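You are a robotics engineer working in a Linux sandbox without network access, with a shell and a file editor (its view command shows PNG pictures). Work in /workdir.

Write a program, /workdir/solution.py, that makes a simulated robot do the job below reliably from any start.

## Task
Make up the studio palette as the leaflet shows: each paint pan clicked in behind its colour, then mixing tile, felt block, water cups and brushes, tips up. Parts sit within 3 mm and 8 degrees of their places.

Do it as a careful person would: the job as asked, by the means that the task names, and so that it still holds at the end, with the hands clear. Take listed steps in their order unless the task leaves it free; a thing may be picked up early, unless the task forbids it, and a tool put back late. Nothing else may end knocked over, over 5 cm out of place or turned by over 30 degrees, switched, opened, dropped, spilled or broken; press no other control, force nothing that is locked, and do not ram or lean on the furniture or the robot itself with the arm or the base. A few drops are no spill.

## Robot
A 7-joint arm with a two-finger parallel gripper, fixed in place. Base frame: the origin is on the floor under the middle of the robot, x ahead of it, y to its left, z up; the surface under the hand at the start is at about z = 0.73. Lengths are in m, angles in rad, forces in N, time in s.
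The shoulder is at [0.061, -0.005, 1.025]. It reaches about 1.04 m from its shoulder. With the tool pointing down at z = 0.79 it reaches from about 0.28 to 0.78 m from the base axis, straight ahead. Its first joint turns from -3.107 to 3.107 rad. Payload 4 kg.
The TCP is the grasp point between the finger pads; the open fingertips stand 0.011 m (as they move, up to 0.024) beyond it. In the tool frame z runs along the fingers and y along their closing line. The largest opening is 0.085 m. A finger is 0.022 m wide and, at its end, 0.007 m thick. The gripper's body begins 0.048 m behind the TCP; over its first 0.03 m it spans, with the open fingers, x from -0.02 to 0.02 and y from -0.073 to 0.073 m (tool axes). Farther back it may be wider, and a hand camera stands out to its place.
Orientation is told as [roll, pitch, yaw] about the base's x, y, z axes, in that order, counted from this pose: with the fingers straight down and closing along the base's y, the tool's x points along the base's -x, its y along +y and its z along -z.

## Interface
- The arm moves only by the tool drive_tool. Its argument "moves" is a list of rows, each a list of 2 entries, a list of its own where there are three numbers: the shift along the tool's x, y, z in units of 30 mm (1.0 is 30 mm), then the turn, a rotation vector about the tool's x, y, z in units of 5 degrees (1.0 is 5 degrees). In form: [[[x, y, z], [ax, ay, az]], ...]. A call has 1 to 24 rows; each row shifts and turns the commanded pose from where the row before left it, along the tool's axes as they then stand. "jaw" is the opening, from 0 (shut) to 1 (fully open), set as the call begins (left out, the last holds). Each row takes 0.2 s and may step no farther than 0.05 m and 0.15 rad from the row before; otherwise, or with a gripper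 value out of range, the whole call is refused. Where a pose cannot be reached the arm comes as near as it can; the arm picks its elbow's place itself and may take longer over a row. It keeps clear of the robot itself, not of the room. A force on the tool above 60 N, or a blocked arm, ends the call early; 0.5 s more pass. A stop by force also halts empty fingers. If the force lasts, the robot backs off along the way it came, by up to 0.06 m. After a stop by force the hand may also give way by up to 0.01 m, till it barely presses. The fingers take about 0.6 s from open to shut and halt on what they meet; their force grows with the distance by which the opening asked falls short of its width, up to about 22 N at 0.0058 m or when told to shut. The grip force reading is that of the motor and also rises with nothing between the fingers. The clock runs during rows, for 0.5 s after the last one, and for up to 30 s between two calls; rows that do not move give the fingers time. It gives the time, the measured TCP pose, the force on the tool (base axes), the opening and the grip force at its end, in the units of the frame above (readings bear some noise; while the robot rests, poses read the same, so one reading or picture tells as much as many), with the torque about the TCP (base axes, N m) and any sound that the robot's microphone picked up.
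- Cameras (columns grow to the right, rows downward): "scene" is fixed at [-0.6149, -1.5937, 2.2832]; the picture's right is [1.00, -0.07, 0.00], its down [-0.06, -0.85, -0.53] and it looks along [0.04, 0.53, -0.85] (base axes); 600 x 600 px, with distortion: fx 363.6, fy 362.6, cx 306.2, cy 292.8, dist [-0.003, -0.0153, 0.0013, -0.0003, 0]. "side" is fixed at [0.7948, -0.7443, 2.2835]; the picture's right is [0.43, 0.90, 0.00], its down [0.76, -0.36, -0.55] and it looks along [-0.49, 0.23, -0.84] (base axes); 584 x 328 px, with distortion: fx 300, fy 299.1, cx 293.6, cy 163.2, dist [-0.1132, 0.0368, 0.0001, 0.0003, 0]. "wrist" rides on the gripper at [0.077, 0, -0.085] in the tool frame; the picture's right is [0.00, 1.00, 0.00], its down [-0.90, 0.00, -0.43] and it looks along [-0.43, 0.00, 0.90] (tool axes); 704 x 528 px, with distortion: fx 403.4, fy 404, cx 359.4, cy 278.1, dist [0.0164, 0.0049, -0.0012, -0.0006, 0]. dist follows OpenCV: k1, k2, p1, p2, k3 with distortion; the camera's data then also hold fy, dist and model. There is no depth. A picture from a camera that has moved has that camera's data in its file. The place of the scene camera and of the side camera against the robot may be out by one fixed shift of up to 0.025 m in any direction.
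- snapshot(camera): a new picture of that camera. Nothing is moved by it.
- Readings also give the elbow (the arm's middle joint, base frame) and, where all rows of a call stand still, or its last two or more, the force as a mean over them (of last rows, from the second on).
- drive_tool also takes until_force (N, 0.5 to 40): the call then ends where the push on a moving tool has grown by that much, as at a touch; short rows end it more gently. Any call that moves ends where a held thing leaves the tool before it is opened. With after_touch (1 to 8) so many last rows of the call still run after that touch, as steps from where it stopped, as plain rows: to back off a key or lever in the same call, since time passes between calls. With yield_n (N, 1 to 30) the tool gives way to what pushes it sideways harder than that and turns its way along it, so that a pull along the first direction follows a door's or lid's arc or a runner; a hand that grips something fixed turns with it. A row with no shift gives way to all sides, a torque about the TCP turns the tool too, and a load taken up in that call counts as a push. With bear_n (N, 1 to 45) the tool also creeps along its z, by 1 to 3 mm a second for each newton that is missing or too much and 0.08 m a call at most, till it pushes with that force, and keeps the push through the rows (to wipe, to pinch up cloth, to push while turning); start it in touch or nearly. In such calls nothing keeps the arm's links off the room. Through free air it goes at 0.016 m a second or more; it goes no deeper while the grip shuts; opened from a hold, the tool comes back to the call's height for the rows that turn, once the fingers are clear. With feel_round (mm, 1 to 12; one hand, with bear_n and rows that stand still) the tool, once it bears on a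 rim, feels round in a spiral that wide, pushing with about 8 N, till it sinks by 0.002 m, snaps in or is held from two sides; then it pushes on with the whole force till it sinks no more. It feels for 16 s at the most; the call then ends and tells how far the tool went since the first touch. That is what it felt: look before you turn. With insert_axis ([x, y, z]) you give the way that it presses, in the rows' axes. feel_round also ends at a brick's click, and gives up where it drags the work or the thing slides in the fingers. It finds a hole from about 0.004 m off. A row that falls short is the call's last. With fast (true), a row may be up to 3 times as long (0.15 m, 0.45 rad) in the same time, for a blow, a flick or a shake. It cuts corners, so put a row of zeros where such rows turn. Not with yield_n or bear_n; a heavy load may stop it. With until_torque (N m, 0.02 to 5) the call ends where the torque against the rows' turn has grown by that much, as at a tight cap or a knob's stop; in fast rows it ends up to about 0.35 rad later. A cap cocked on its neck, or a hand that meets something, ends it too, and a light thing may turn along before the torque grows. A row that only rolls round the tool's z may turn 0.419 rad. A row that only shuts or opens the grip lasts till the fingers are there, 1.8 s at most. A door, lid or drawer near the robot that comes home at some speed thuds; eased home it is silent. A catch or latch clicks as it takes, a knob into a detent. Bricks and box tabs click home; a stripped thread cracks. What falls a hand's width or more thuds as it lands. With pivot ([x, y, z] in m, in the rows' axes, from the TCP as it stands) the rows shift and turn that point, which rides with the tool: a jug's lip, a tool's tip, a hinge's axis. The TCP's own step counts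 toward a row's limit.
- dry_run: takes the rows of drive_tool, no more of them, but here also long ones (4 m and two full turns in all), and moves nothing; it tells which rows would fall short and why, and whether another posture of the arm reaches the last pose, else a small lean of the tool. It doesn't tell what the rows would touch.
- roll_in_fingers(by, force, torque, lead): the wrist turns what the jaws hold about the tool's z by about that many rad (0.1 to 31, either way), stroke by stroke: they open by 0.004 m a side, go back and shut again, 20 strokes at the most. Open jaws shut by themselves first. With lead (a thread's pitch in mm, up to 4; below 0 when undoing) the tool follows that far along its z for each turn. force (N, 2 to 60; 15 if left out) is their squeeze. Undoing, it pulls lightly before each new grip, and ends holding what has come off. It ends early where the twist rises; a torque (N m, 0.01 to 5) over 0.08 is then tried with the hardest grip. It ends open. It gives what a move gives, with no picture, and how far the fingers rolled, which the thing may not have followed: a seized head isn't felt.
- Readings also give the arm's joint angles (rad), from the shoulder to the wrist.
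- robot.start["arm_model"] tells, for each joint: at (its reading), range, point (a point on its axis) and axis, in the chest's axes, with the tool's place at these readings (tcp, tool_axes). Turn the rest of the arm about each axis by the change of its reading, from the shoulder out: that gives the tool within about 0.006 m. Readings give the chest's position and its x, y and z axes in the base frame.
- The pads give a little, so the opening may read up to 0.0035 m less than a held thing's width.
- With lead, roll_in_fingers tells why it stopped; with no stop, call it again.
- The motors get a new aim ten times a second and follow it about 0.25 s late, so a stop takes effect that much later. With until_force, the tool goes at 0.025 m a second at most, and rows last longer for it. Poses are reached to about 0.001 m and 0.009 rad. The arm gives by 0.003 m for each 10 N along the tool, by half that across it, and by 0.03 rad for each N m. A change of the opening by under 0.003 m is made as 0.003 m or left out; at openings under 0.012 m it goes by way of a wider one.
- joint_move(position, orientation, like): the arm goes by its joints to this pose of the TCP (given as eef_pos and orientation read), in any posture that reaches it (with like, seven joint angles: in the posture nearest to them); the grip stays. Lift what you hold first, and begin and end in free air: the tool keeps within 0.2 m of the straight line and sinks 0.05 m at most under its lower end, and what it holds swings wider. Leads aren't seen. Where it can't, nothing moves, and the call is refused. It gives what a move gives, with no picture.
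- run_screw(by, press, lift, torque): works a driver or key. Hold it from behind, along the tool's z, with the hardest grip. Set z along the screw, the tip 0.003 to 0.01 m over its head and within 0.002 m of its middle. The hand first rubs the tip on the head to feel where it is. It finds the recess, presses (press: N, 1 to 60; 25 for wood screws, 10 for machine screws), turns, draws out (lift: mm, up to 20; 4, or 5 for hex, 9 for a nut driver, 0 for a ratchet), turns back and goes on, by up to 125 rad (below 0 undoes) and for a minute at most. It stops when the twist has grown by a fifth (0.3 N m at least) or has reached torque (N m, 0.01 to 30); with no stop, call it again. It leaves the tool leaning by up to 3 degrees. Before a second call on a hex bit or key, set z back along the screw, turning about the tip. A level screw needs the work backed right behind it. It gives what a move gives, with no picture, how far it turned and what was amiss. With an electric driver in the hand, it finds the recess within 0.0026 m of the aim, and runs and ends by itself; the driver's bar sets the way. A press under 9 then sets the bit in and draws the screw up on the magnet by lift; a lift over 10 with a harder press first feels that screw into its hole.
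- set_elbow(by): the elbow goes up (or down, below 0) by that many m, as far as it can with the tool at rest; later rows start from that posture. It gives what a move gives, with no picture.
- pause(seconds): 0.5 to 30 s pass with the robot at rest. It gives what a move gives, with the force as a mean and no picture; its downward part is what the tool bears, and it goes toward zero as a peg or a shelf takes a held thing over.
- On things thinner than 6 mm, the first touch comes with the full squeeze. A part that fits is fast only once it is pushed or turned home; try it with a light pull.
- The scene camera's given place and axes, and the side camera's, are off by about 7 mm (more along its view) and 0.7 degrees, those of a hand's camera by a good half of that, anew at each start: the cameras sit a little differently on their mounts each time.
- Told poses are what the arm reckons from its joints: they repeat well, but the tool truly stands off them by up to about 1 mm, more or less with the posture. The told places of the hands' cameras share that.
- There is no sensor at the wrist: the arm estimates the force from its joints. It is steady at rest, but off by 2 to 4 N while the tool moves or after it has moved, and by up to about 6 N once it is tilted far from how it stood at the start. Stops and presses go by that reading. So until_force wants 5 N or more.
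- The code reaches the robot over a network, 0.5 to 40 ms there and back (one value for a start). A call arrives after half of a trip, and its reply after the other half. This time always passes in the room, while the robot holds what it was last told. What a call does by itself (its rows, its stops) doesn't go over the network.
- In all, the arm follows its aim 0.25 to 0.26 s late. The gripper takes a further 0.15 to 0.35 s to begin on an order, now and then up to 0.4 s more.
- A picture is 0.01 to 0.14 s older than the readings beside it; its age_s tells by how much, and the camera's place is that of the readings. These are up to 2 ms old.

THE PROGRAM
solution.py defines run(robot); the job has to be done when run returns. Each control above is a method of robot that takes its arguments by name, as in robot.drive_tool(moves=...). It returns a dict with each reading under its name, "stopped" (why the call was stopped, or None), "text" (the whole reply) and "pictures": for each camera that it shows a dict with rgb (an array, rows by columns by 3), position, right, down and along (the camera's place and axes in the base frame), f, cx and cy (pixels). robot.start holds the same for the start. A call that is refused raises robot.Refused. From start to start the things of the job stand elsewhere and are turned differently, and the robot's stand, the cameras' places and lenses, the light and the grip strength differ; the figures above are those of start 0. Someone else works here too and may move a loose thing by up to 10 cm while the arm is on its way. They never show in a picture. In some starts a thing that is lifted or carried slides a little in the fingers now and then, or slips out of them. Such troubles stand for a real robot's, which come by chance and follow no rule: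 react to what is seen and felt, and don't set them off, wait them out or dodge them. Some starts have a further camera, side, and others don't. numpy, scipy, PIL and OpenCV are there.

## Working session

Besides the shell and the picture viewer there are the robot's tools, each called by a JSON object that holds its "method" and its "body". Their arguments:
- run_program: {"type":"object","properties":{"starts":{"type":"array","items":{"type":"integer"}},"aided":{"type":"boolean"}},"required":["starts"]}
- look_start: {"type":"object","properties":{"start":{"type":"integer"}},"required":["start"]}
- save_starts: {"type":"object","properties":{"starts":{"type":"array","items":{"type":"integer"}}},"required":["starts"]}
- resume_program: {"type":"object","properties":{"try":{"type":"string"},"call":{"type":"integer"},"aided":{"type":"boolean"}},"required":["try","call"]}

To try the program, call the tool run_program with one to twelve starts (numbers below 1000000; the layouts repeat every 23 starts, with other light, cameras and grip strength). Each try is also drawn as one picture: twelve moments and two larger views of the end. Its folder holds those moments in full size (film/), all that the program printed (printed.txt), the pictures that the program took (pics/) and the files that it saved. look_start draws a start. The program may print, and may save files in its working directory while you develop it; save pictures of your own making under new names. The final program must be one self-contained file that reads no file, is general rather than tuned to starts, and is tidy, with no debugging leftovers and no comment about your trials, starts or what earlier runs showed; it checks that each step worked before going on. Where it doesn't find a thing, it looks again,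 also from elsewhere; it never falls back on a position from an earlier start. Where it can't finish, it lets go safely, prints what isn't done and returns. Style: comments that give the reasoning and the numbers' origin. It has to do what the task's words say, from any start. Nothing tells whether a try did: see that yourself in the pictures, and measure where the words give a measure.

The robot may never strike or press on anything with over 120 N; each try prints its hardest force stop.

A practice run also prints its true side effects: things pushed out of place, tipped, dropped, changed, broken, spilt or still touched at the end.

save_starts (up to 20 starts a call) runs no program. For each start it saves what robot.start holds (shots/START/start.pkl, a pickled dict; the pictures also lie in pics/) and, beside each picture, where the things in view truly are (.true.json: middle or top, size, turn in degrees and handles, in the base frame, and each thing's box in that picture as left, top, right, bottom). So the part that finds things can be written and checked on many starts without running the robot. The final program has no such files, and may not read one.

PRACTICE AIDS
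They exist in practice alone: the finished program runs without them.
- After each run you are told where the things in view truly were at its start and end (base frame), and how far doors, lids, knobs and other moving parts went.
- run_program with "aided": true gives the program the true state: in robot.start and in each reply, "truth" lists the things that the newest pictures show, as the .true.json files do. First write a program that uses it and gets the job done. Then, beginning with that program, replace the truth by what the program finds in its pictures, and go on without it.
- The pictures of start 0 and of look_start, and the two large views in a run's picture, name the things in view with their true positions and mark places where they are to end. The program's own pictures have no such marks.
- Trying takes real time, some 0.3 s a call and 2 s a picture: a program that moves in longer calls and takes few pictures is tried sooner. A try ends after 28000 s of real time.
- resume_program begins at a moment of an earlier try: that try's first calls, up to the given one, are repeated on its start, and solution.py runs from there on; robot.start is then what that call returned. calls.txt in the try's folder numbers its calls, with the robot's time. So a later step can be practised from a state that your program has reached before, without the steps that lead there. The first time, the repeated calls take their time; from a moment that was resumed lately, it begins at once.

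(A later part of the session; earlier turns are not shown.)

```bash
cd /workdir && cat src/a_geom.py src/b_shapes.py src/c_kit.py
```

```text
import copy
import itertools
import re
from dataclasses import dataclass

import cv2
import numpy as np
from scipy.ndimage import gaussian_filter1d, maximum_filter
from scipy.optimize import least_squares, linear_sum_assignment
from scipy.spatial.transform import Rotation

MM = 1e-3
DEG = np.pi / 180
UP = np.array([0.0, 0.0, 1.0])
inv = np.linalg.inv
norm = np.linalg.norm


class Trouble(Exception):
    """A step did not work; the message says what was seen or felt."""


class Stuck(Trouble):
    """Trying again at once would not help."""


# ---------------------------------------------------------------------------
# Poses are 4 x 4 matrices.

def pose(place=(0, 0, 0), turn=(0, 0, 0)):
    """The pose at a place, turned by a rotation vector."""
    frame = np.eye(4)
    frame[:3, :3] = Rotation.from_rotvec(turn).as_matrix()
    frame[:3, 3] = place
    return frame


def level_pose(place, yaw=0.0):
    return pose(place, UP * yaw)


def shifted(frame, shift):
    """The pose shifted along the base's axes."""
    return pose(shift) @ frame


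def turned_about(frame, point, turn):
    """The pose turned about a point by a rotation vector in the base's axes."""
    return pose(point, turn) @ pose(-point) @ frame


def at_height(frame, z):
    return shifted(frame, UP * (z - frame[2, 3]))


def nudged(frame, step):
    """The pose after a shift and a turn along its own axes (six numbers)."""
    return frame @ pose(step[:3], step[3:])


def step_between(a, b):
    """The six numbers that nudge pose a into pose b."""
    change = inv(a) @ b
    return np.r_[change[:3, 3], Rotation.from_matrix(change[:3, :3]).as_rotvec()]


def between(a, b, share):
    """A pose on the straight way from a to b."""
    return nudged(a, share * step_between(a, b))


def put(frame, points):
    return np.asarray(points) @ frame[:3, :3].T + frame[:3, 3]


def yaw_of(frame):
    return np.arctan2(frame[1, 0], frame[0, 0])


def bearing_of(place):
    return float(np.arctan2(place[1], place[0]))


def toward(bearing):
    return np.array([np.cos(bearing), np.sin(bearing), 0.0])


def tilt_of(frame):
    return np.arccos(np.clip(frame[2, 2], -1, 1))


def wrap(angle, period=2 * np.pi):
    return (angle + period / 2) % period - period / 2


def unit(vectors):
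    return vectors / np.maximum(norm(vectors, axis=-1, keepdims=True), 1e-12)


def is_over(frame, size, points):
    """Which points lie over a rectangle about a pose's origin."""
    return np.all(np.abs(put(inv(frame), points)[..., :2]) < size[:2] / 2, axis=-1)


def box_corners(low, high):
    return np.array(list(itertools.product(*zip(low, high))))


# ---------------------------------------------------------------------------
# Outlines. A shape, as the camera sees it, is a table with one row for each sample of an edge:
# its place, its direction, the way to the inside, and how the inside differs from the outside.

BRIGHT, DARK, RED, ANY = range(4)
PLACE, ALONG, INWARD, CONTRAST = slice(0, 3), slice(3, 6), slice(6, 9), 9


def edge_rows(places, along, inward, contrast):
    rows = np.zeros((len(places), 10))
    rows[:, PLACE], rows[:, ALONG], rows[:, INWARD] = places, along, inward
    rows[:, CONTRAST] = contrast
    return rows


def rectangle(middle, size, contrast, pitch, corner):
    """The four sides of a level rectangle, sampled every `pitch` and `corner` short of the ends."""
    sides = []
    for along, across in ((0, 1), (1, 0)):
        half = size[along] / 2 - corner
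        steps = np.linspace(-half, half, max(2, round(2 * half / pitch) + 1))
        for side in (-1, 1):
            outward = side * np.eye(3)[across]
            places = middle + np.outer(steps, np.eye(3)[along]) + outward * size[across] / 2
            sides.append(edge_rows(places, np.eye(3)[along], -outward, contrast))
    return np.vstack(sides)


def circle(middle, radius, contrast, count):
    angles = np.arange(count) * 2 * np.pi / count
    outward = np.c_[np.cos(angles), np.sin(angles), np.zeros(count)]
    return edge_rows(middle + radius * outward, np.cross(UP, outward), -outward, contrast)


def facing(rows, eye):
    """The samples whose outer side is turned to the eye."""
    return rows[np.sum((eye - rows[:, PLACE]) * rows[:, INWARD], axis=1) < 0]


def above(outline, height):
    """The outline of a part that stands this deep in a hole."""
    def rest(eye):
        rows = outline(eye)
        return rows[rows[:, 2] > height]
    return rest


def riding(outline, frame):
    """The outline of a part that has this pose, told in the frame that the pose refers to."""
    def moved(eye):
        rows = outline(put(inv(frame), eye))
        turned = [rows[:, columns] @ frame[:3, :3].T for columns in (ALONG, INWARD)]
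        return edge_rows(put(frame, rows[:, PLACE]), *turned, rows[:, CONTRAST])
    return moved


def box_silhouette(size, radius, eye, contrast, pitch):
    """The outline of a box with rounded edges that stands on the origin. It is the outline of the
    box's sharp core, pushed out by the radius at right angles to the line of sight."""
    core = np.array(size) / 2 - radius
    middle = UP * size[2] / 2
    edges = []
    for axis, signs in itertools.product(range(3), itertools.product((-1, 1), repeat=2)):
        along = np.eye(3)[axis]
        quadrant = np.insert(np.array(signs, float), axis, 0)
        half = core[axis] - radius
        steps = np.linspace(-half, half, max(2, round(2 * half / pitch) + 1))
        places = middle + quadrant * core + np.outer(steps, along)
        outward = unit(np.cross(along, places[0] - eye))
        outward *= np.sign(outward @ quadrant)
        if np.all(outward * quadrant >= 0):
            edges.append(edge_rows(places + radius * outward, along, -outward, contrast))
    return np.vstack(edges)


def box_creases(size, radius, eye, pitch):
    """Where a white box's top meets the sides that the eye sees, which lie in shade. The light
    falls off about 60 degrees down the rounded edge."""
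    inset, drop = radius * (1 - np.sin(60 * DEG)), radius * (1 - np.cos(60 * DEG))
    return facing(rectangle(UP * (size[2] - drop), size[:2] - 2 * inset, BRIGHT, pitch, radius), eye)


def ring_silhouette(height, radius, rounding, eye):
    """The outline of a cylinder's rounded upper edge or, at the height 0, of its lower one."""
    end = 1 if height else -1
    core = circle(UP * (height - end * rounding), radius - rounding, ANY, 48)
    outward = unit(np.cross(core[:, ALONG], core[:, PLACE] - eye))
    outward *= np.sign(end * outward[:, 2:])
    rows = edge_rows(core[:, PLACE] + rounding * outward, core[:, ALONG], -outward, ANY)
    return rows[np.sum(outward * core[:, INWARD], axis=1) < 0]


def lathe_silhouette(profile, eye, contrast, pitch):
    """The two sides of a thing turned about z, from its profile of (height, radius) pairs."""
    heights = np.arange(profile[0, 0], profile[-1, 0], pitch)
    radii = np.interp(heights, *profile.T)
    flare = np.gradient(radii, heights)
    sideways = unit(np.cross(UP, eye))
    return np.vstack([edge_rows(np.outer(heights, UP) + np.outer(radii, outward),
                                UP + np.outer(flare, outward), -outward, contrast)
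                      for outward in (sideways, -sideways)])


# ---------------------------------------------------------------------------
# The kit. All sizes were measured on the kit itself, from several sides with the wrist camera.
# The palette's frame lies in the middle of its top face, with x to the user's right and y away
# from the user. A part's frame lies in the middle of its foot, with x along its length.

PALETTE_SIZE = np.array([310, 176, 20]) * MM
RECESS_DEPTH = 6 * MM
POCKET_PITCH = np.array([35, 0, 0]) * MM
# Right to left, toward the pans' tray, so that no pan is carried over those that are in.
POCKETS = [np.array([x, y, 0]) * MM for x in range(50, -126, -35) for y in (8.1, -47.9)]
SWATCHES = [pocket + np.array([0, -24.1, 0.3]) * MM for pocket in POCKETS]
STRIPS = [np.mean(SWATCHES[row::2], axis=0) for row in (0, 1)]
TILE_RECESS = np.array([-85, 60, 0]) * MM
FELT_RECESS = np.array([18, 60, 0]) * MM
CUP_RECESSES = [np.array([115, y, 0]) * MM for y in (6, -52)]
HOLDER_TOP, HOLDER_SIZE = np.array([112.5, 63, 22]) * MM, np.array([76, 28, 22]) * MM
BRUSH_HOLES = [np.array([x, 63, 22]) * MM for x in (135, 90)]

STRIP_EDGES = np.vstack([rectangle(middle, (210 * MM, 14 * MM), BRIGHT, 5 * MM, 2 * MM)
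                         for middle in STRIPS])
SWATCH_EDGES = np.vstack([rectangle(middle, (28 * MM, 11.8 * MM), DARK, 6 * MM, 4.5 * MM)
                          for middle in SWATCHES])
HOLE_EDGES = np.vstack([circle(middle, 4.7 * MM, DARK, 16) for middle in BRUSH_HOLES])
BORDER_EDGES = np.vstack([
    rectangle(np.zeros(3), PALETTE_SIZE, ANY, 8 * MM, 4 * MM),
    rectangle(HOLDER_TOP, HOLDER_SIZE, ANY, 4 * MM, 3 * MM)])
RECESS_EDGES = np.vstack(
    [rectangle(middle, (20.9 * MM, 30.9 * MM), DARK, 6 * MM, 4 * MM) for middle in POCKETS]
    + [rectangle(TILE_RECESS, (112 * MM, 40 * MM), DARK, 6 * MM, 4 * MM),
       rectangle(FELT_RECESS, (47.9 * MM, 33.9 * MM), DARK, 6 * MM, 4 * MM)]
    + [circle(middle, 20.75 * MM, DARK, 32) for middle in CUP_RECESSES])

# Tile, felt and cups wait on a board, at whose far end the brushes stand in a rack.
BOARD_SIZE = np.array([170, 238, 8]) * MM
RACK_TOP, RACK_SIZE, RACK_PITCH = np.array([0, 87, 26]) * MM, np.array([120, 30, 26]) * MM, 70 * MM

# Top edges for keeping the hand clear, each pair in the frame of its lower piece.
PALETTE_POINTS, BOARD_POINTS = (
    np.vstack([rectangle(top, size, ANY, 8 * MM, 0)[:, PLACE] for top, size in pieces])
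    for pieces in (((np.zeros(3), PALETTE_SIZE), (HOLDER_TOP, HOLDER_SIZE)),
                   ((np.zeros(3), BOARD_SIZE), (RACK_TOP, RACK_SIZE))))


def palette_outline(eye):
    """A recess's rim shows only where the dark wall under it is seen at least 3 pixels wide, and
    the brush holder hides what lies behind it."""
    sight = eye - RECESS_EDGES[:, PLACE]
    wall_angle = RECESS_DEPTH * np.sum(sight * RECESS_EDGES[:, INWARD], axis=1) / np.sum(sight ** 2, axis=1)
    rows = np.vstack([STRIP_EDGES, SWATCH_EDGES, HOLE_EDGES, BORDER_EDGES, RECESS_EDGES[wall_angle > 3 / 400]])
    hidden = np.zeros(len(rows), bool)
    for height in np.linspace(0, HOLDER_TOP[2], 4):
        crossing = rows[:, :2] + (eye[:2] - rows[:, :2]) * height / eye[2]
        hidden |= np.all(np.abs(crossing - HOLDER_TOP[:2]) < HOLDER_SIZE[:2] / 2 + MM, axis=1)
    return rows[~hidden | (rows[:, 2] > MM)]


PAN_SHELL = np.array([29.85, 19.9, 14.6]) * MM
PAN_PAINT = np.array([27.45, 17.5, 15.7]) * MM
BRUSH_PROFILE = np.array([(2.5, 3.85), (27, 3.85), (50.3, 5.9), (77.8, 5.9), (95, 4.1),
                          (113, 3.3), (120, 4), (135, 0.3)]) * MM
FERRULE = 95 * MM


def pan_outline(eye):
    """A white shell, and the paint that stands a little proud of it and hides its far rim."""
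    shell = box_silhouette(PAN_SHELL, 1 * MM, eye, ANY, 2 * MM)
    paint = rectangle(UP * PAN_SHELL[2], PAN_PAINT, DARK, 2 * MM, 2.5 * MM)
    slant = np.sum(unit(paint[:, PLACE] - eye) * -paint[:, INWARD], axis=1)
    return np.vstack([shell, paint[(slant < 0.35) & (eye[2] > PAN_SHELL[2])]])


def tile_outline(eye):
    return np.vstack([box_silhouette(TILE.size, 2.2 * MM, eye, ANY, 3 * MM),
                      box_creases(TILE.size, 2.2 * MM, eye, 3 * MM)])


def felt_outline(eye):
    return box_silhouette(FELT.size, 2.7 * MM, eye, ANY, 2.5 * MM)


CUP_MOUTH = circle(UP * 38 * MM, 16.8 * MM, DARK, 40)
CUP_RIM = np.vstack([CUP_MOUTH, circle(UP * 38 * MM, 20.1 * MM, BRIGHT, 40)])


def cup_outline(eye):
    """Its silhouette, and its mouth if the eye looks into it by 17 degrees or more."""
    radius, height = 20.2 * MM, 38.1 * MM
    return np.vstack([ring_silhouette(0, radius, 3.3 * MM, eye), ring_silhouette(height, radius, 0.4 * MM, eye),
                      lathe_silhouette(np.array([(4 * MM, radius), (36 * MM, radius)]), eye, ANY, 3 * MM),
                      CUP_MOUTH[:None if eye[2] - height > 0.3 * norm(eye[:2]) else 0]])


def brush_outline(eye):
    """The red handle with both its ends, and the bristles; the ferrule only mirrors the room."""
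    near_side = unit(eye * [1, 1, 0])
    sides = lathe_silhouette(BRUSH_PROFILE, eye, RED, 2.5 * MM)
    bristles = sides[sides[:, 2] > 115 * MM]
    bristles[:, CONTRAST] = ANY
    ends = []
    for height, radius, inward in ((1.9 * MM, 3.85 * MM, UP), (FERRULE, 4.1 * MM, -UP)):
        ring = circle(UP * height, radius, RED, 36)
        ring = ring[ring[:, INWARD] @ near_side < -0.7]
        ring[:, INWARD] = inward
        ends.append(ring)
    return np.vstack([sides[sides[:, 2] < FERRULE - MM], bristles, *ends])


@dataclass(eq=False)
class Kind:
    name: str
    size: np.ndarray        # length, width, height
    outline: callable
    face: np.ndarray        # the flat pattern on its top by which it is searched for
    sure: float             # search score plus agreement that no look-alike on the desk reaches
    round: bool
    depth: float            # how deep it goes into the palette
    tips: float             # how high above its foot the fingers end
    pad: float              # how far up the pads its axis crosses their middle
    leans: tuple            # the hand's leans to choose from, in degrees

    def corners(self):
        return box_corners(self.size * [-0.5, -0.5, 0], self.size * [0.5, 0.5, 1])

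    def box(self):
        return self.corners()[None, [0, -1]]

    def middle(self):
        return UP * self.size[2] / 2

    def turns(self):
        """The turns about z that leave it looking the same."""
        return [pose(turn=UP * angle * DEG) for angle in range(0, 360, 10 if self.round else 180)]

    def points(self):
        """Points all round its sides, for keeping the hand off it."""
        ring = (circle(np.zeros(3), self.size[0] / 2, ANY, 12) if self.round
                else rectangle(np.zeros(3), self.size, ANY, 8 * MM, 0))[:, PLACE]
        heights = np.linspace(0, self.size[2], 2 + int(self.size[2] / (12 * MM)))
        return np.vstack([ring + UP * height for height in heights])

    def sunk_outline(self):
        """What shows of it in a recess, in the holder or in the rack."""
        return above(self.outline, RACK_TOP[2] + 2 * MM if self is BRUSH else self.depth + MM)


def top_face(length, width, contrast=BRIGHT):
    return rectangle(np.zeros(3), (length * MM, width * MM), contrast, 2 * MM, 2.5 * MM)


# The fingers end 1.5 mm above the palette when a flat part is home. The brush is taken by the
# thick of its handle with a leaning hand, which lets its bristles pass in front of the palm.
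PAN = Kind("paint pan", np.array([30, 20, 16]) * MM, pan_outline,
           np.vstack([top_face(30.5, 20.5), top_face(27, 17, DARK)]), sure=1.1,
           round=False, depth=RECESS_DEPTH, tips=7.5 * MM, pad=4 * MM, leans=(0, 8, 14, 20))
TILE = Kind("mixing tile", np.array([110, 37.9, 16.2]) * MM, tile_outline, top_face(109, 37), sure=1.48,
            round=False, depth=RECESS_DEPTH, tips=7.5 * MM, pad=4 * MM, leans=(0, 10))
FELT = Kind("felt block", np.array([45.9, 31.85, 21.85]) * MM, felt_outline, top_face(44.5, 30.5), sure=1.6,
            round=False, depth=RECESS_DEPTH, tips=8.5 * MM, pad=7 * MM, leans=(0, 10, 20))
CUP = Kind("water cup", np.array([40, 40, 38]) * MM, cup_outline, CUP_RIM, sure=1.1,
           round=True, depth=RECESS_DEPTH, tips=17 * MM, pad=10 * MM, leans=(0, 10, 20))
BRUSH = Kind("brush", np.array([12, 12, 135]) * MM, brush_outline, None, sure=0.75,
             round=True, depth=22 * MM, tips=59 * MM, pad=24 * MM, leans=(32, 38))


# ---------------------------------------------------------------------------
# The hand

FINGER_WIDTH = 22 * MM
MOST_ROLL = np.sin(35 * DEG)    # of the closing line from level


def hand_pose(place, yaw=0.0, lean=0.0):
    """Fingers down and closing across the heading `yaw`; a lean swings them toward that heading."""
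    return level_pose(place, yaw) @ pose(turn=(0, np.pi - lean, 0))


def heading_of(tool):
    """The hand's yaw, counted so that it stays clear of the last joint's end (a little above 0)."""
    return wrap(np.arctan2(-tool[0, 1], tool[1, 1]) + 90 * DEG) - 90 * DEG


def halfway_between(start, goal):
    """The tool's pose halfway, turning the way round that the last joint allows."""
    half_turn = level_pose((0, 0, 0), (heading_of(goal) - heading_of(start)) / 2)
    halfway = between(half_turn @ start, inv(half_turn) @ goal, 0.5)
    halfway[:3, 3] = (start[:3, 3] + goal[:3, 3]) / 2
    return halfway


def finger_reach(opening):
    """How far the fingertips stand beyond the TCP; they swing back as they open (found by touch)."""
    return np.interp(opening, np.array([0, 20, 40, 60, 85]) * MM, np.array([24, 24.2, 22.5, 19, 11]) * MM)


def finger_boxes(opening):
    """Both fingers as boxes in the tool frame: the pad, its carrier, and the links above. Their
    steps were found by lowering a finger past an edge."""
    tip, inner = finger_reach(opening), opening / 2
    right = [((-11, 0, -38), (11, 7, 0)), ((-11, 0, -38), (11, 12.5, -6.5)),
             ((-14, 0, -55), (14, 18, -28)), ((-20, 0, -75), (20, 38, -45))]
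    right = np.array(right) * MM + [0, inner, tip]
    left = np.sort(right * [1, -1, 1], axis=1)
    return np.vstack([right, left])


def hand_boxes(opening):
    """The fingers, the palm as told, and a generous allowance for the wrist and the camera."""
    span = opening / 2 / MM + 38
    body = [((-20, -span, -78), (20, span, -48)), ((-42, -42, -300), (42, 42, -78)),
            ((20, -45, -125), (100, 45, -75))]
    return np.vstack([finger_boxes(opening), np.array(body) * MM])


def corners_of(boxes):
    return np.vstack([box_corners(*box) for box in boxes])


def clearance(frame, boxes, points):
    """The least distance from the points to boxes that ride on a pose."""
    local = put(inv(frame), points)[:, None]
    return norm(np.maximum(np.maximum(boxes[:, 0] - local, local - boxes[:, 1]), 0), axis=2).min(initial=1)


def raised(tool, rise):
    """The tool drawn up from a grasp at right angles to its closing line, past the part's sides."""
    way = UP - tool[2, 1] * tool[:3, 1]
    return shifted(tool, way * rise / way[2])


def hover_pose(tool, kind, frame, gap=28 * MM):
    """The tool raised from a grasp until its fingers are this far over the part."""
    fingers = put(tool, corners_of(finger_boxes(kind.size[1])))
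    return raised(tool, put(frame, kind.corners())[:, 2].max() + gap - fingers[:, 2].min())


@dataclass(eq=False)
class Grasp:
    tips: np.ndarray    # the pose of the spot between the fingertips, in the part's frame
    width: float        # of the part between the fingers
    cost: float = 0.0
    turns: bool = True  # whether it serves for all of the part's like-looking turns

    @property
    def tool(self):
        return self.tips @ pose((0, 0, -finger_reach(self.width)))


def finger_dip(lean):
    """How far the corner of a leaning finger lies under the middle of its tip."""
    return FINGER_WIDTH / 2 * abs(np.sin(lean))


def upright_grasps(kind):
    """Across the part's width or, as a second choice, across its length if the hand spans that."""
    ways = [(0.0, kind.size[1], 0)]
    if kind.size[1] < kind.size[0] < 50 * MM:
        ways.append((np.pi / 2, kind.size[0], 9))
    for (yaw, width, cost), lean in itertools.product(ways, np.radians(kind.leans)):
        tips = toward(yaw) * kind.pad * np.sin(lean) + UP * (kind.tips + finger_dip(lean))
        yield Grasp(hand_pose(tips, yaw, lean), width, cost + lean / (25 * DEG))


def loose_grasps(kind, frame):
    """Grasps from above for a part in any attitude, across each of its axes that lies nearly level.
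    The best is round its middle; where that is hemmed in, nearer to an end or to its top will do."""
    up = frame[2, :3]
    for axis, side in itertools.product(range(3), (1, -1)):
        across = side * np.eye(3)[axis]
        if abs(up[axis]) > MOST_ROLL or kind.size[axis] > 50 * MM:
            continue
        down = unit(across * (up @ across) - up)
        ahead = np.cross(across, down)
        turn = Rotation.from_matrix(np.c_[ahead, across, down]).as_rotvec()
        length = np.diag(kind.size)[np.abs(ahead).argmax()]
        # The fingertips end 4 mm past the middle; on flat sides, 5 mm under the top are enough.
        least = 2 * MM if kind.round else 5 * MM - np.abs(down) @ kind.size / 2
        for share, depth, lean in itertools.product((0, -0.15, 0.15, -0.3, 0.3), np.linspace(4 * MM, least, 4),
                                                    np.radians((0, -12, 12, -24, 24))):
            spot = kind.middle() + share * length
            width = 2 * np.interp(spot[2], *BRUSH_PROFILE.T) if kind is BRUSH else kind.size[axis]
            yield Grasp(pose(spot + depth * down, turn) @ pose(turn=(0, lean, 0)), width,
                        6 * abs(share) + (4 * MM - depth) / (3 * MM) + abs(lean) / (25 * DEG), turns=False)


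# A brush that lies with its x down is taken with the lean by which it can be stood up again. The
# corners of the fingers then end 1.5 mm over the floor.
ASLANT = Grasp(hand_pose((4.5 * MM - finger_dip(52 * DEG), 0, 64 * MM), 0, 38 * DEG), BRUSH.size[1])
```

```bash
cd /workdir && cat src/d_view.py src/e_find.py src/f_arm.py
```

```text
# ---------------------------------------------------------------------------
# Seeing

class View:
    """One picture of the wrist camera. `mount` corrects the camera's told pose."""

    def __init__(self, picture, mount, tool, opening):
        self.rgb = picture["rgb"].astype(np.float32)
        self.focal = np.array([picture["f"], picture.get("fy", picture["f"])])
        self.centre = np.array([picture["cx"], picture["cy"]])
        self.distortion = picture.get("dist", np.zeros(5))
        axes = np.stack([picture["right"], picture["down"], picture["along"]], axis=1)
        self.told = pose(picture["position"], Rotation.from_matrix(axes).as_rotvec())
        self.camera = self.told @ mount
        self.tool = tool
        # Every paint, the woods and the desk lack at least one primary, so the weakest channel
        # sets white things off from all of them. Red less green does that for the brushes.
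        self.whiteness = self.rgb.min(axis=2)
        self.layers = np.dstack([self.whiteness, self.rgb[..., 0] - self.rgb[..., 1]])
        # The area is 1 where the picture is 3 pixels clear of its border and of the fingers.
        self.area = np.pad(np.ones_like(self.whiteness)[4:-4, 4:-4], 4)
        self.area = self.behind(put(tool, box_corners(*box)) for box in finger_boxes(opening)).area

    def behind(self, bodies):
        """The same view less what these bodies (sets of corners) hide."""
        view = copy.copy(self)
        view.area = self.area.copy()
        for corners in bodies:
            hull = cv2.convexHull(np.clip(self.project(corners), -3000, 3000).astype(np.int32))
            cv2.fillConvexPoly(view.area, hull, 0)
            cv2.polylines(view.area, [hull], True, 0, thickness=7)
        return view

    def project(self, points):
        seen = put(inv(self.camera), points)
        x, y = np.moveaxis(seen[..., :2] / np.maximum(seen[..., 2:], 5 * MM), -1, 0)
        k1, k2, p1, p2, k3 = self.distortion
        r2 = np.minimum(x * x + y * y, 4.0)
        gain = 1 + r2 * (k1 + r2 * (k2 + r2 * k3))
        bent = [x * gain + 2 * p1 * x * y + p2 * (r2 + 2 * x * x),
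                y * gain + 2 * p2 * x * y + p1 * (r2 + 2 * y * y)]
        return np.stack(bent, axis=-1) * self.focal + self.centre

    def point_at(self, pixel, z):
        """Where a pixel's ray meets the height z (the slight distortion is left out)."""
        ray = self.camera[:3, :3] @ np.r_[(pixel - self.centre) / self.focal, 1]
        return self.camera[:3, 3] + ray * (z - self.camera[2, 3]) / min(ray[2], -0.05)

    def eye_in(self, frame):
        return put(inv(frame), self.camera[:3, 3])

    @staticmethod
    def sample(image, pixels, border=cv2.BORDER_REPLICATE):
        return cv2.remap(image, pixels.astype(np.float32), None, cv2.INTER_LINEAR, borderMode=border)

    def shows(self, points):
        pixels = np.clip(self.project(points), 0, np.array(self.area.shape[::-1]) - 1).round().astype(int)
        return self.area[pixels[:, 1], pixels[:, 0]] > 0

    def colour(self, frame, size):
        """The median colour of a rectangle about a pose's origin, or None if most of it is hidden."""
        grid = itertools.product(*(np.linspace(-side / 2, side / 2, 9) for side in size), [0])
        points = put(frame, list(grid))
        points = points[self.shows(points)]
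        if len(points) < 40:
            return None
        return np.median(self.sample(self.rgb, self.project(points)[None])[0], axis=0)

    def find_edges(self, frame, outline, reach):
        """Looks `reach` pixels to both sides of each sample of an outline for its edge."""
        whole = outline(self.eye_in(frame))
        rows = whole[self.shows(put(frame, whole[:, PLACE]))]
        if not len(rows):
            return Edges(self, rows[:, PLACE], rows[:, :2], rows[:, :2], np.zeros(0, bool), len(whole))
        pixels, along, inward = (self.project(put(frame, rows[:, PLACE] + 0.1 * MM * way))
                                 for way in (0, rows[:, ALONG], rows[:, INWARD]))
        along = unit(along - pixels)
        normals = along[:, ::-1] * [-1, 1]
        normals *= np.sign(np.sum(normals * (inward - pixels), axis=1))[:, None]

        # Four parallel scans are averaged against the grain; slopes are in levels per pixel.
        offsets = np.arange(-reach - 2.5, reach + 2.6, 0.5)
        scans = [pixels[:, None] + offsets[:, None] * normals[:, None] + beside * along[:, None]
                 for beside in (-1.5, -0.5, 0.5, 1.5)]
        profiles = np.mean([np.dstack([self.sample(self.layers, scan), self.sample(self.rgb, scan)])
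                            for scan in scans], axis=0)
        slopes = 2 * gaussian_filter1d(profiles, 1.5, axis=1, order=1)
        kinds = [slopes[..., 0], -slopes[..., 0], slopes[..., 1], norm(slopes[..., 2:], axis=2) / 1.7]
        strength = np.choose(rows[:, CONTRAST].astype(int)[:, None], kinds)[:, 4:-4]
        offsets = offsets[5:-5]

        before, here, after = strength[:, :-2], strength[:, 1:-1], strength[:, 2:]
        peaks = (here >= before) & (here > after) & (here > 2.5)
        merit = peaks * np.sqrt(np.abs(here)) * np.exp(-0.5 * (offsets / reach) ** 2)
        best = np.arange(len(rows)), merit.argmax(axis=1)
        bend = np.minimum(before[best] - 2 * here[best] + after[best], -1e-6)
        found = offsets[best[1]] + 0.25 * (before[best] - after[best]) / bend
        edges = pixels + found[:, None] * normals
        return Edges(self, rows[:, PLACE], normals, edges, peaks[best], len(whole))


@dataclass
class Edges:
    view: View
    places: np.ndarray      # the outline's samples that are in view
    normals: np.ndarray     # their normals in the picture
    pixels: np.ndarray      # where the edges lie
    found: np.ndarray       # for which samples there is one
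    total: int              # the number of all samples

    def misses(self, frame):
        pixels = self.view.project(put(frame, self.places))
        return np.sum((pixels - self.pixels) * self.normals, axis=1)


@dataclass
class Fit:
    frame: np.ndarray
    agreement: float    # share of the outline in view that lies within a pixel of an edge
    in_view: float      # share of the outline that is in view


def fit_outline(outline, guess, doubt, *views, reach=6.0):
    """Fits a pose so that outline(eye) lies on the edges in the views. `doubt` holds six standard
    deviations of the guess, along and about its axes."""
    def misses(trial):
        return np.concatenate([edges.misses(nudged(guess, trial)) for edges in seen])

    step = np.zeros(6)
    for span in np.maximum(np.round(2 * reach * 0.65 ** np.arange(6)) / 2, 2.0):
        seen = [view.find_edges(nudged(guess, step), outline, span) for view in views]
        found = np.concatenate([edges.found for edges in seen])
        if found.sum() < 6:
            return Fit(guess, 0.0, 0.0)
        slopes = np.stack([misses(step + change) - misses(step) for change in 1e-5 * np.eye(6)], 1) / 1e-5
        for _ in range(4):
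            # Edges are good to 0.3 pixel, but neighbours err alike, so each counts as 0.7.
            miss = misses(step)
            weighted = slopes.T * found / (1 + (miss / (0.3 * span)) ** 2) / 0.7 ** 2
            step = step - np.linalg.solve(weighted @ slopes + np.diag(doubt ** -2.0),
                                          weighted @ miss + step / doubt ** 2)
    agreement = np.mean(found / (1 + misses(step) ** 4))
    return Fit(nudged(guess, step), agreement, len(found) / sum(edges.total for edges in seen))


def best_of(fits):
    return max(fits, key=lambda fit: fit.agreement)


def peaks_of(scores, spacing):
    """The (row, column) of each peak that stands out of the noise, the highest first."""
    peaks = np.argwhere((scores == maximum_filter(scores, spacing)) & (scores > 0.12))
    return sorted(map(tuple, peaks), key=lambda peak: -scores[peak])


def search_plane(view, rows, z, yaws, cell, count):
    """Rough poses at which a flat pattern of BRIGHT and DARK edges shows at the height z. The
    picture is redrawn as a map of that plane, and its slopes, all cut to about the same strength,
    are correlated with the pattern at each yaw."""
    height, width = view.whiteness.shape
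    spread = np.array([view.point_at(corner, z) for corner in box_corners((0, 0), (width, height))])
    below = view.camera[:2, 3]
    low = np.maximum(spread.min(axis=0)[:2], below - 0.3)
    high = np.minimum(spread.max(axis=0)[:2], below + 0.3)
    x, y = np.meshgrid(np.arange(low[0], high[0], cell), np.arange(low[1], high[1], cell))
    pixels = view.project(np.dstack([x, y, np.full_like(x, z)]))
    chart = cv2.GaussianBlur(np.log(view.sample(view.whiteness, pixels) + 20), (0, 0), 0.8)
    slopes = np.array(np.gradient(chart))[::-1]
    slopes *= view.sample(view.area, pixels, cv2.BORDER_CONSTANT)
    slopes /= norm(slopes, axis=0) + 0.03

    half = int(norm(rows[:, :2], axis=1).max() / cell) + 3
    sign = np.where(rows[:, CONTRAST] == DARK, -1, 1) / len(rows)
    best, best_yaw = np.zeros(chart.shape), np.zeros(chart.shape)
    for yaw in yaws:
        turn = level_pose((0, 0, 0), yaw)
        column, row = (np.round(put(turn, rows[:, PLACE])[:, :2] / cell).astype(int) + half).T
        score = 0
        for slope, inward in zip(slopes, put(turn, rows[:, INWARD]).T):
            kernel = np.zeros((2 * half + 1,) * 2, np.float32)
            np.add.at(kernel, (row, column), sign * inward)
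            score = score + cv2.filter2D(slope, -1, kernel, borderType=cv2.BORDER_CONSTANT)
        best_yaw[score > best] = yaw
        best = np.maximum(best, score)
    return [(level_pose((x[peak], y[peak], z), best_yaw[peak]), best[peak])
            for peak in peaks_of(best, int(12 * MM / cell))[:count]]


# ---------------------------------------------------------------------------
# Finding things in pictures

FALLEN = 30 * DEG   # a part that is tilted by more does not stand on its foot


def doubts(sideways, height, tilt, yaw):
    """Standard deviations for fit_outline, from millimetres and degrees."""
    return np.array([sideways * MM, sideways * MM, height * MM, tilt * DEG, tilt * DEG, yaw * DEG])


def red_streaks(view):
    """The pixels at both ends of each oblong red patch."""
    smooth = cv2.GaussianBlur(view.rgb, (0, 0), 1.0) + 15
    red = smooth[..., 0] > 1.57 * smooth[..., 1]
    _, labels, stats, _ = cv2.connectedComponentsWithStats(red.astype(np.uint8))
    for label in 1 + np.flatnonzero(stats[1:, cv2.CC_STAT_AREA] > 100):
        pixels = np.argwhere(labels == label)[:, ::-1].astype(float)
        middle = pixels.mean(axis=0)
        _, spread, (axis, _) = np.linalg.svd(pixels - middle, full_matrices=False)
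        if spread[0] > 1.3 * spread[1]:
            yield middle + np.outer(np.percentile((pixels - middle) @ axis, (0.3, 99.7)), axis)


def search_face(view, face, z, size, count):
    """Searches for a part's upper face at turns so close that its ends are 1.25 mm off at most."""
    yaws = [0.0] if face is CUP_RIM else np.arange(-np.pi / 2, np.pi / 2, 2.5 * MM / max(size[:2]))
    return search_plane(view, face, z, yaws, 1 * MM if max(size[:2]) < 42 * MM else 2 * MM, count)


def upright_guesses(view, kind, floor):
    """Rough poses, with their search scores, of parts that stand at about this height."""
    if kind is not BRUSH:
        tops = search_face(view, kind.face, floor + kind.size[2], kind.size, 24 if kind is PAN else 5)
        return [(at_height(top, floor), score) for top, score in tops]
    # A brush points away from the spot under the camera, so its streak ends outward at the ferrule.
    ferrules = [max((view.point_at(end, floor + FERRULE) for end in ends),
                    key=lambda point: norm(point - view.camera[:3, 3])) for ends in red_streaks(view)]
    return [(level_pose(ferrule - UP * FERRULE), 0.0) for ferrule in ferrules]


def lying_brushes(view, floor):
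    for ends in red_streaks(view):
        points = [view.point_at(end, floor + BRUSH.size[0] / 2) for end in ends]
        for foot, ferrule in (points, points[::-1]):
            yield level_pose(foot, bearing_of(ferrule - foot)) @ pose(turn=(0, np.pi / 2, 0))


def lying_cups(view, floor):
    """A cup comes to rest at any tilt, so each white patch of its size is tried at many."""
    level = np.log(view.whiteness + 20)
    patches = (cv2.GaussianBlur(level, (0, 0), 16) - cv2.GaussianBlur(level, (0, 0), 40)) * view.area
    turns = [toward(bearing * DEG) * tilt * DEG for bearing in range(0, 360, 45) for tilt in (35, 75, 115)]
    for row, column in peaks_of(patches, 40)[:2]:
        middle = view.point_at(np.array([column, row]), floor + CUP.size[2] / 2)
        for turn in turns + [(np.pi, 0, 0)]:
            yield pose(middle, turn) @ pose(-CUP.middle())


def lying_blocks(view, kind, floor):
    """Tile and felt would fit as well upside down, which so short a fall does not leave them."""
    flat = (0, 2) if kind is PAN else (0,)
    for axis, quarters in (((1, 0, 0), flat), ((1, 0, 0), (1, 3)), ((0, 1, 0), (1, 3))):
        turns = [pose(turn=np.array(axis) * quarter * np.pi / 2) for quarter in quarters]
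        size = np.abs(turns[0][:3, :3]) @ kind.size
        for top, _ in search_face(view, top_face(*size[:2] / MM), floor + size[2], size, 3):
            for turn in turns:
                yield top @ pose(-UP * size[2] / 2) @ turn @ pose(-kind.middle())


def lying_guesses(view, kind, floor):
    """Rough poses of parts that lie at about this height in any attitude."""
    if kind.round:
        return (lying_brushes if kind is BRUSH else lying_cups)(view, floor)
    return lying_blocks(view, kind, floor)


def stands_free(kind, frame, taken):
    """Whether a pose is apart from the (kind, pose) pairs of the parts that are known."""
    middle = put(frame, [kind.middle()])
    return all(clearance(at, other.box(), middle) > kind.size.min() / 4 for other, at in taken)


def fit_standing(view, kind, outline, guess, floor):
    """Fits an upright part on a floor, beginning where the guess's line of sight meets that floor."""
    sight = put(guess, UP * kind.size[2] * 0.7) - view.camera[:3, 3]
    start = level_pose(guess[:3, 3] + sight * (floor - guess[2, 3]) / sight[2], yaw_of(guess))
    return fit_outline(outline, start, doubts(4, 0.3, 0.2, 4), view, reach=4)


def fit_lying(view, kind, outline, guess):
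    """Fits a part anew at the height and tilt that it has, of which one picture says little."""
    level = level_pose(put(guess, kind.middle()))
    attitude = inv(level) @ guess
    fit = fit_outline(riding(outline, attitude), level, doubts(3, 0.3, 0.3, 4), view)
    return Fit(fit.frame @ attitude, fit.agreement, fit.in_view)


def fit_tilted(view, kind, outline, guess):
    """Fits a part that may have a side up on a rim, or may lean in its hole, from each such pose."""
    rolls, pitches = np.outer(RECESS_DEPTH / np.maximum(kind.size[1::-1], 0.7 * kind.size[2]), (0, -1, 1))
    first, *others = (fit_outline(outline, guess @ pose(turn=(roll, pitch, 0)), doubts(2.5, 2.5, 3, 5), view)
                      for roll, pitch in itertools.product(rolls, pitches))
    return first if first.agreement > best_of(others).agreement - 0.04 else best_of(others)


def tone(colour):
    """A colour as three numbers whose distances compare paints. Logarithms make the light's colour
    nearly a mere offset, and brightness, which varies over the desk, counts half."""
    levels = np.log(colour + 100)
    return levels - 0.5 * levels.mean()


def as_paint(swatch):
    """A paint sends back 0.7 of its matt swatch's light, and 0.05 of white as gloss (gamma 2.2)."""
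    return 255 * (0.7 * (swatch / 255) ** 2.2 + 0.05) ** (1 / 2.2)


def paint_tone(view, frame):
    colour = view.colour(frame @ pose(UP * PAN.size[2]), 0.6 * PAN.size[:2])
    return None if colour is None else tone(colour)


# ---------------------------------------------------------------------------
# Moving

ARM_STIFFNESS = 10 / (3 * MM)


class Arm:
    """Drives the tool to poses. Rows add up on the robot's commanded pose, which is not told. It is
    reckoned here as `aim`, and a Kalman filter trims it by the poses measured in free air, which
    scatter about it by 0.3 mm and 3 mrad."""

    SCATTER = np.diag([0.3 * MM] * 3 + [3e-3] * 3) ** 2
    STILL = [[0, 0, 0], [0, 0, 0]]

    def __init__(self, robot):
        self.robot = robot
        self.clicked = False
        self.read(robot.start)
        self.aim, self.aim_doubt = self.tool, self.SCATTER.copy()
        model = robot.start["arm_model"]
        shoulder, elbow, wrist = np.array(model["point"])[[1, 3, 5]]
        self.shoulder = robot.start["chest position"] + shoulder
        self.length = norm(elbow - shoulder) + norm(wrist - elbow)
        self.hand_length = norm(model["tcp"] - wrist)

    def read(self, reply):
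        self.tool = pose(reply["eef_pos"], Rotation.from_euler("xyz", reply["orientation"]).as_rotvec())
        self.tool = self.tool @ hand_pose((0, 0, 0))
        self.opening = reply["grip_width"]
        self.force = norm(reply["ft_force"])
        self.stopped = reply["stopped"] or ("out of reach" if "out of reach" in reply["text"] else None)
        # A pan goes home with a snap, and comes loose with a pop.
        for sound in re.findall(r"\b(?:snap|click|pop)\b", reply["text"].partition("heard")[2]):
            self.clicked = sound != "pop"

    def take_posture(self):
        """Brings the elbow up and the last joint to the side of its end stop from which the hand
        can turn right by most of a turn; heading_of counts on that."""
        bearing = bearing_of(self.tool[:3, 3])
        place = [0.5 * np.cos(bearing), 0.5 * np.sin(bearing), float(self.tool[2, 3])]
        self.read(self.robot.joint_move(position=place, orientation=[0.0, 0.0, bearing - 0.5],
                                        like=[bearing, 0.5, 0.0, 1.4, 0.0, 1.25, np.pi - 0.5]))
        self.aim, self.aim_doubt = self.tool, self.SCATTER.copy()

    @staticmethod
    def rows(start, goals, pace, turn):
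        """Equal steps along straight ways from goal to goal."""
        rows = []
        for goal in goals:
            step = step_between(start, goal)
            count = int(np.ceil(max(norm(step[:3]) / pace, norm(step[3:]) / turn, 1e-6)))
            stops = [between(start, goal, share) for share in np.linspace(0, 1, count + 1)]
            for step in map(step_between, stops, stops[1:]):
                rows.append([(step[:3] / (30 * MM)).tolist(), (step[3:] / (5 * DEG)).tolist()])
            start = goal
        return rows

    def move(self, *goals, pace=40 * MM, rest=0, opening=None, **stops):
        """Goes through the goals at `pace` a row. Gives False if the robot stopped on the way."""
        rows = self.rows(self.aim, goals, pace, 0.13) + [self.STILL] * rest
        if opening is not None:
            stops["jaw"] = float(np.clip(opening / (85 * MM), 0, 1))
        for first in range(0, len(rows), 24):
            self.read(self.robot.drive_tool(moves=rows[first:first + 24], **stops))
            if self.stopped:
                break
        self.follow(goals[-1] if goals else self.aim)
        return not self.stopped

    def follow(self, goal):
        """Brings the reckoned aim up to date after a move toward the goal."""
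        back = inv(goal) @ self.aim
        carry = np.kron(np.eye(2), back[:3, :3])
        carry[:3, 3:] = np.cross(back[:3, 3], back[:3, :3].T).T
        self.aim_doubt = carry @ self.aim_doubt @ carry.T + 0.005 * self.SCATTER
        self.aim = goal
        miss = step_between(goal, self.tool)
        if self.stopped and "row's line" in self.stopped:
            line = np.r_[unit(back[:3, 3]), 0, 0, 0]
            self.aim = nudged(goal, line * (line @ miss))
            self.aim_doubt += np.outer(line, line) * (2 * MM) ** 2
        elif self.stopped or (self.force < 3 and norm(miss[:3]) > 3 * MM):
            self.aim, self.aim_doubt = self.tool, 25 * self.SCATTER
        elif self.force < 3:
            gain = self.aim_doubt @ inv(self.aim_doubt + self.SCATTER)
            self.aim = nudged(goal, gain @ miss)
            self.aim_doubt -= gain @ self.aim_doubt

    def feel_round(self):
        """Bears down lightly and feels round in a small spiral until the load sinks."""
        self.read(self.robot.drive_tool(moves=[self.STILL] * 2, bear_n=9, feel_round=3,
                                        insert_axis=(-self.tool[2, :3]).tolist()))
        self.aim, self.aim_doubt = self.tool, 25 * self.SCATTER

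    def ease_off(self, rise=0.4 * MM):
        """After a touch, rises a little over where the tool is, so that it bears on nothing."""
        self.move(at_height(self.aim, self.tool[2, 3] + rise))

    def is_at(self, goal, opening):
        """Whether a move to this pose and opening would be too small to matter."""
        step = step_between(self.aim, goal)
        return (norm(step[:3]) < 2 * MM and norm(step[3:]) < 1 * DEG
                and (opening is None or abs(opening - self.opening) < 3 * MM))

    def set_opening(self, opening):
        self.move(rest=1, opening=opening)

    def stretch(self, tool):
        """How far the arm has to be straightened for a pose; 1 is all the way."""
        return norm(put(tool, (0, 0, -self.hand_length)) - self.shoulder) / self.length

    def can_follow(self, goals):
        rows = self.rows(self.aim, goals, 1.0, np.pi)
        return "fall short" not in self.robot.dry_run(moves=rows)["text"]
```

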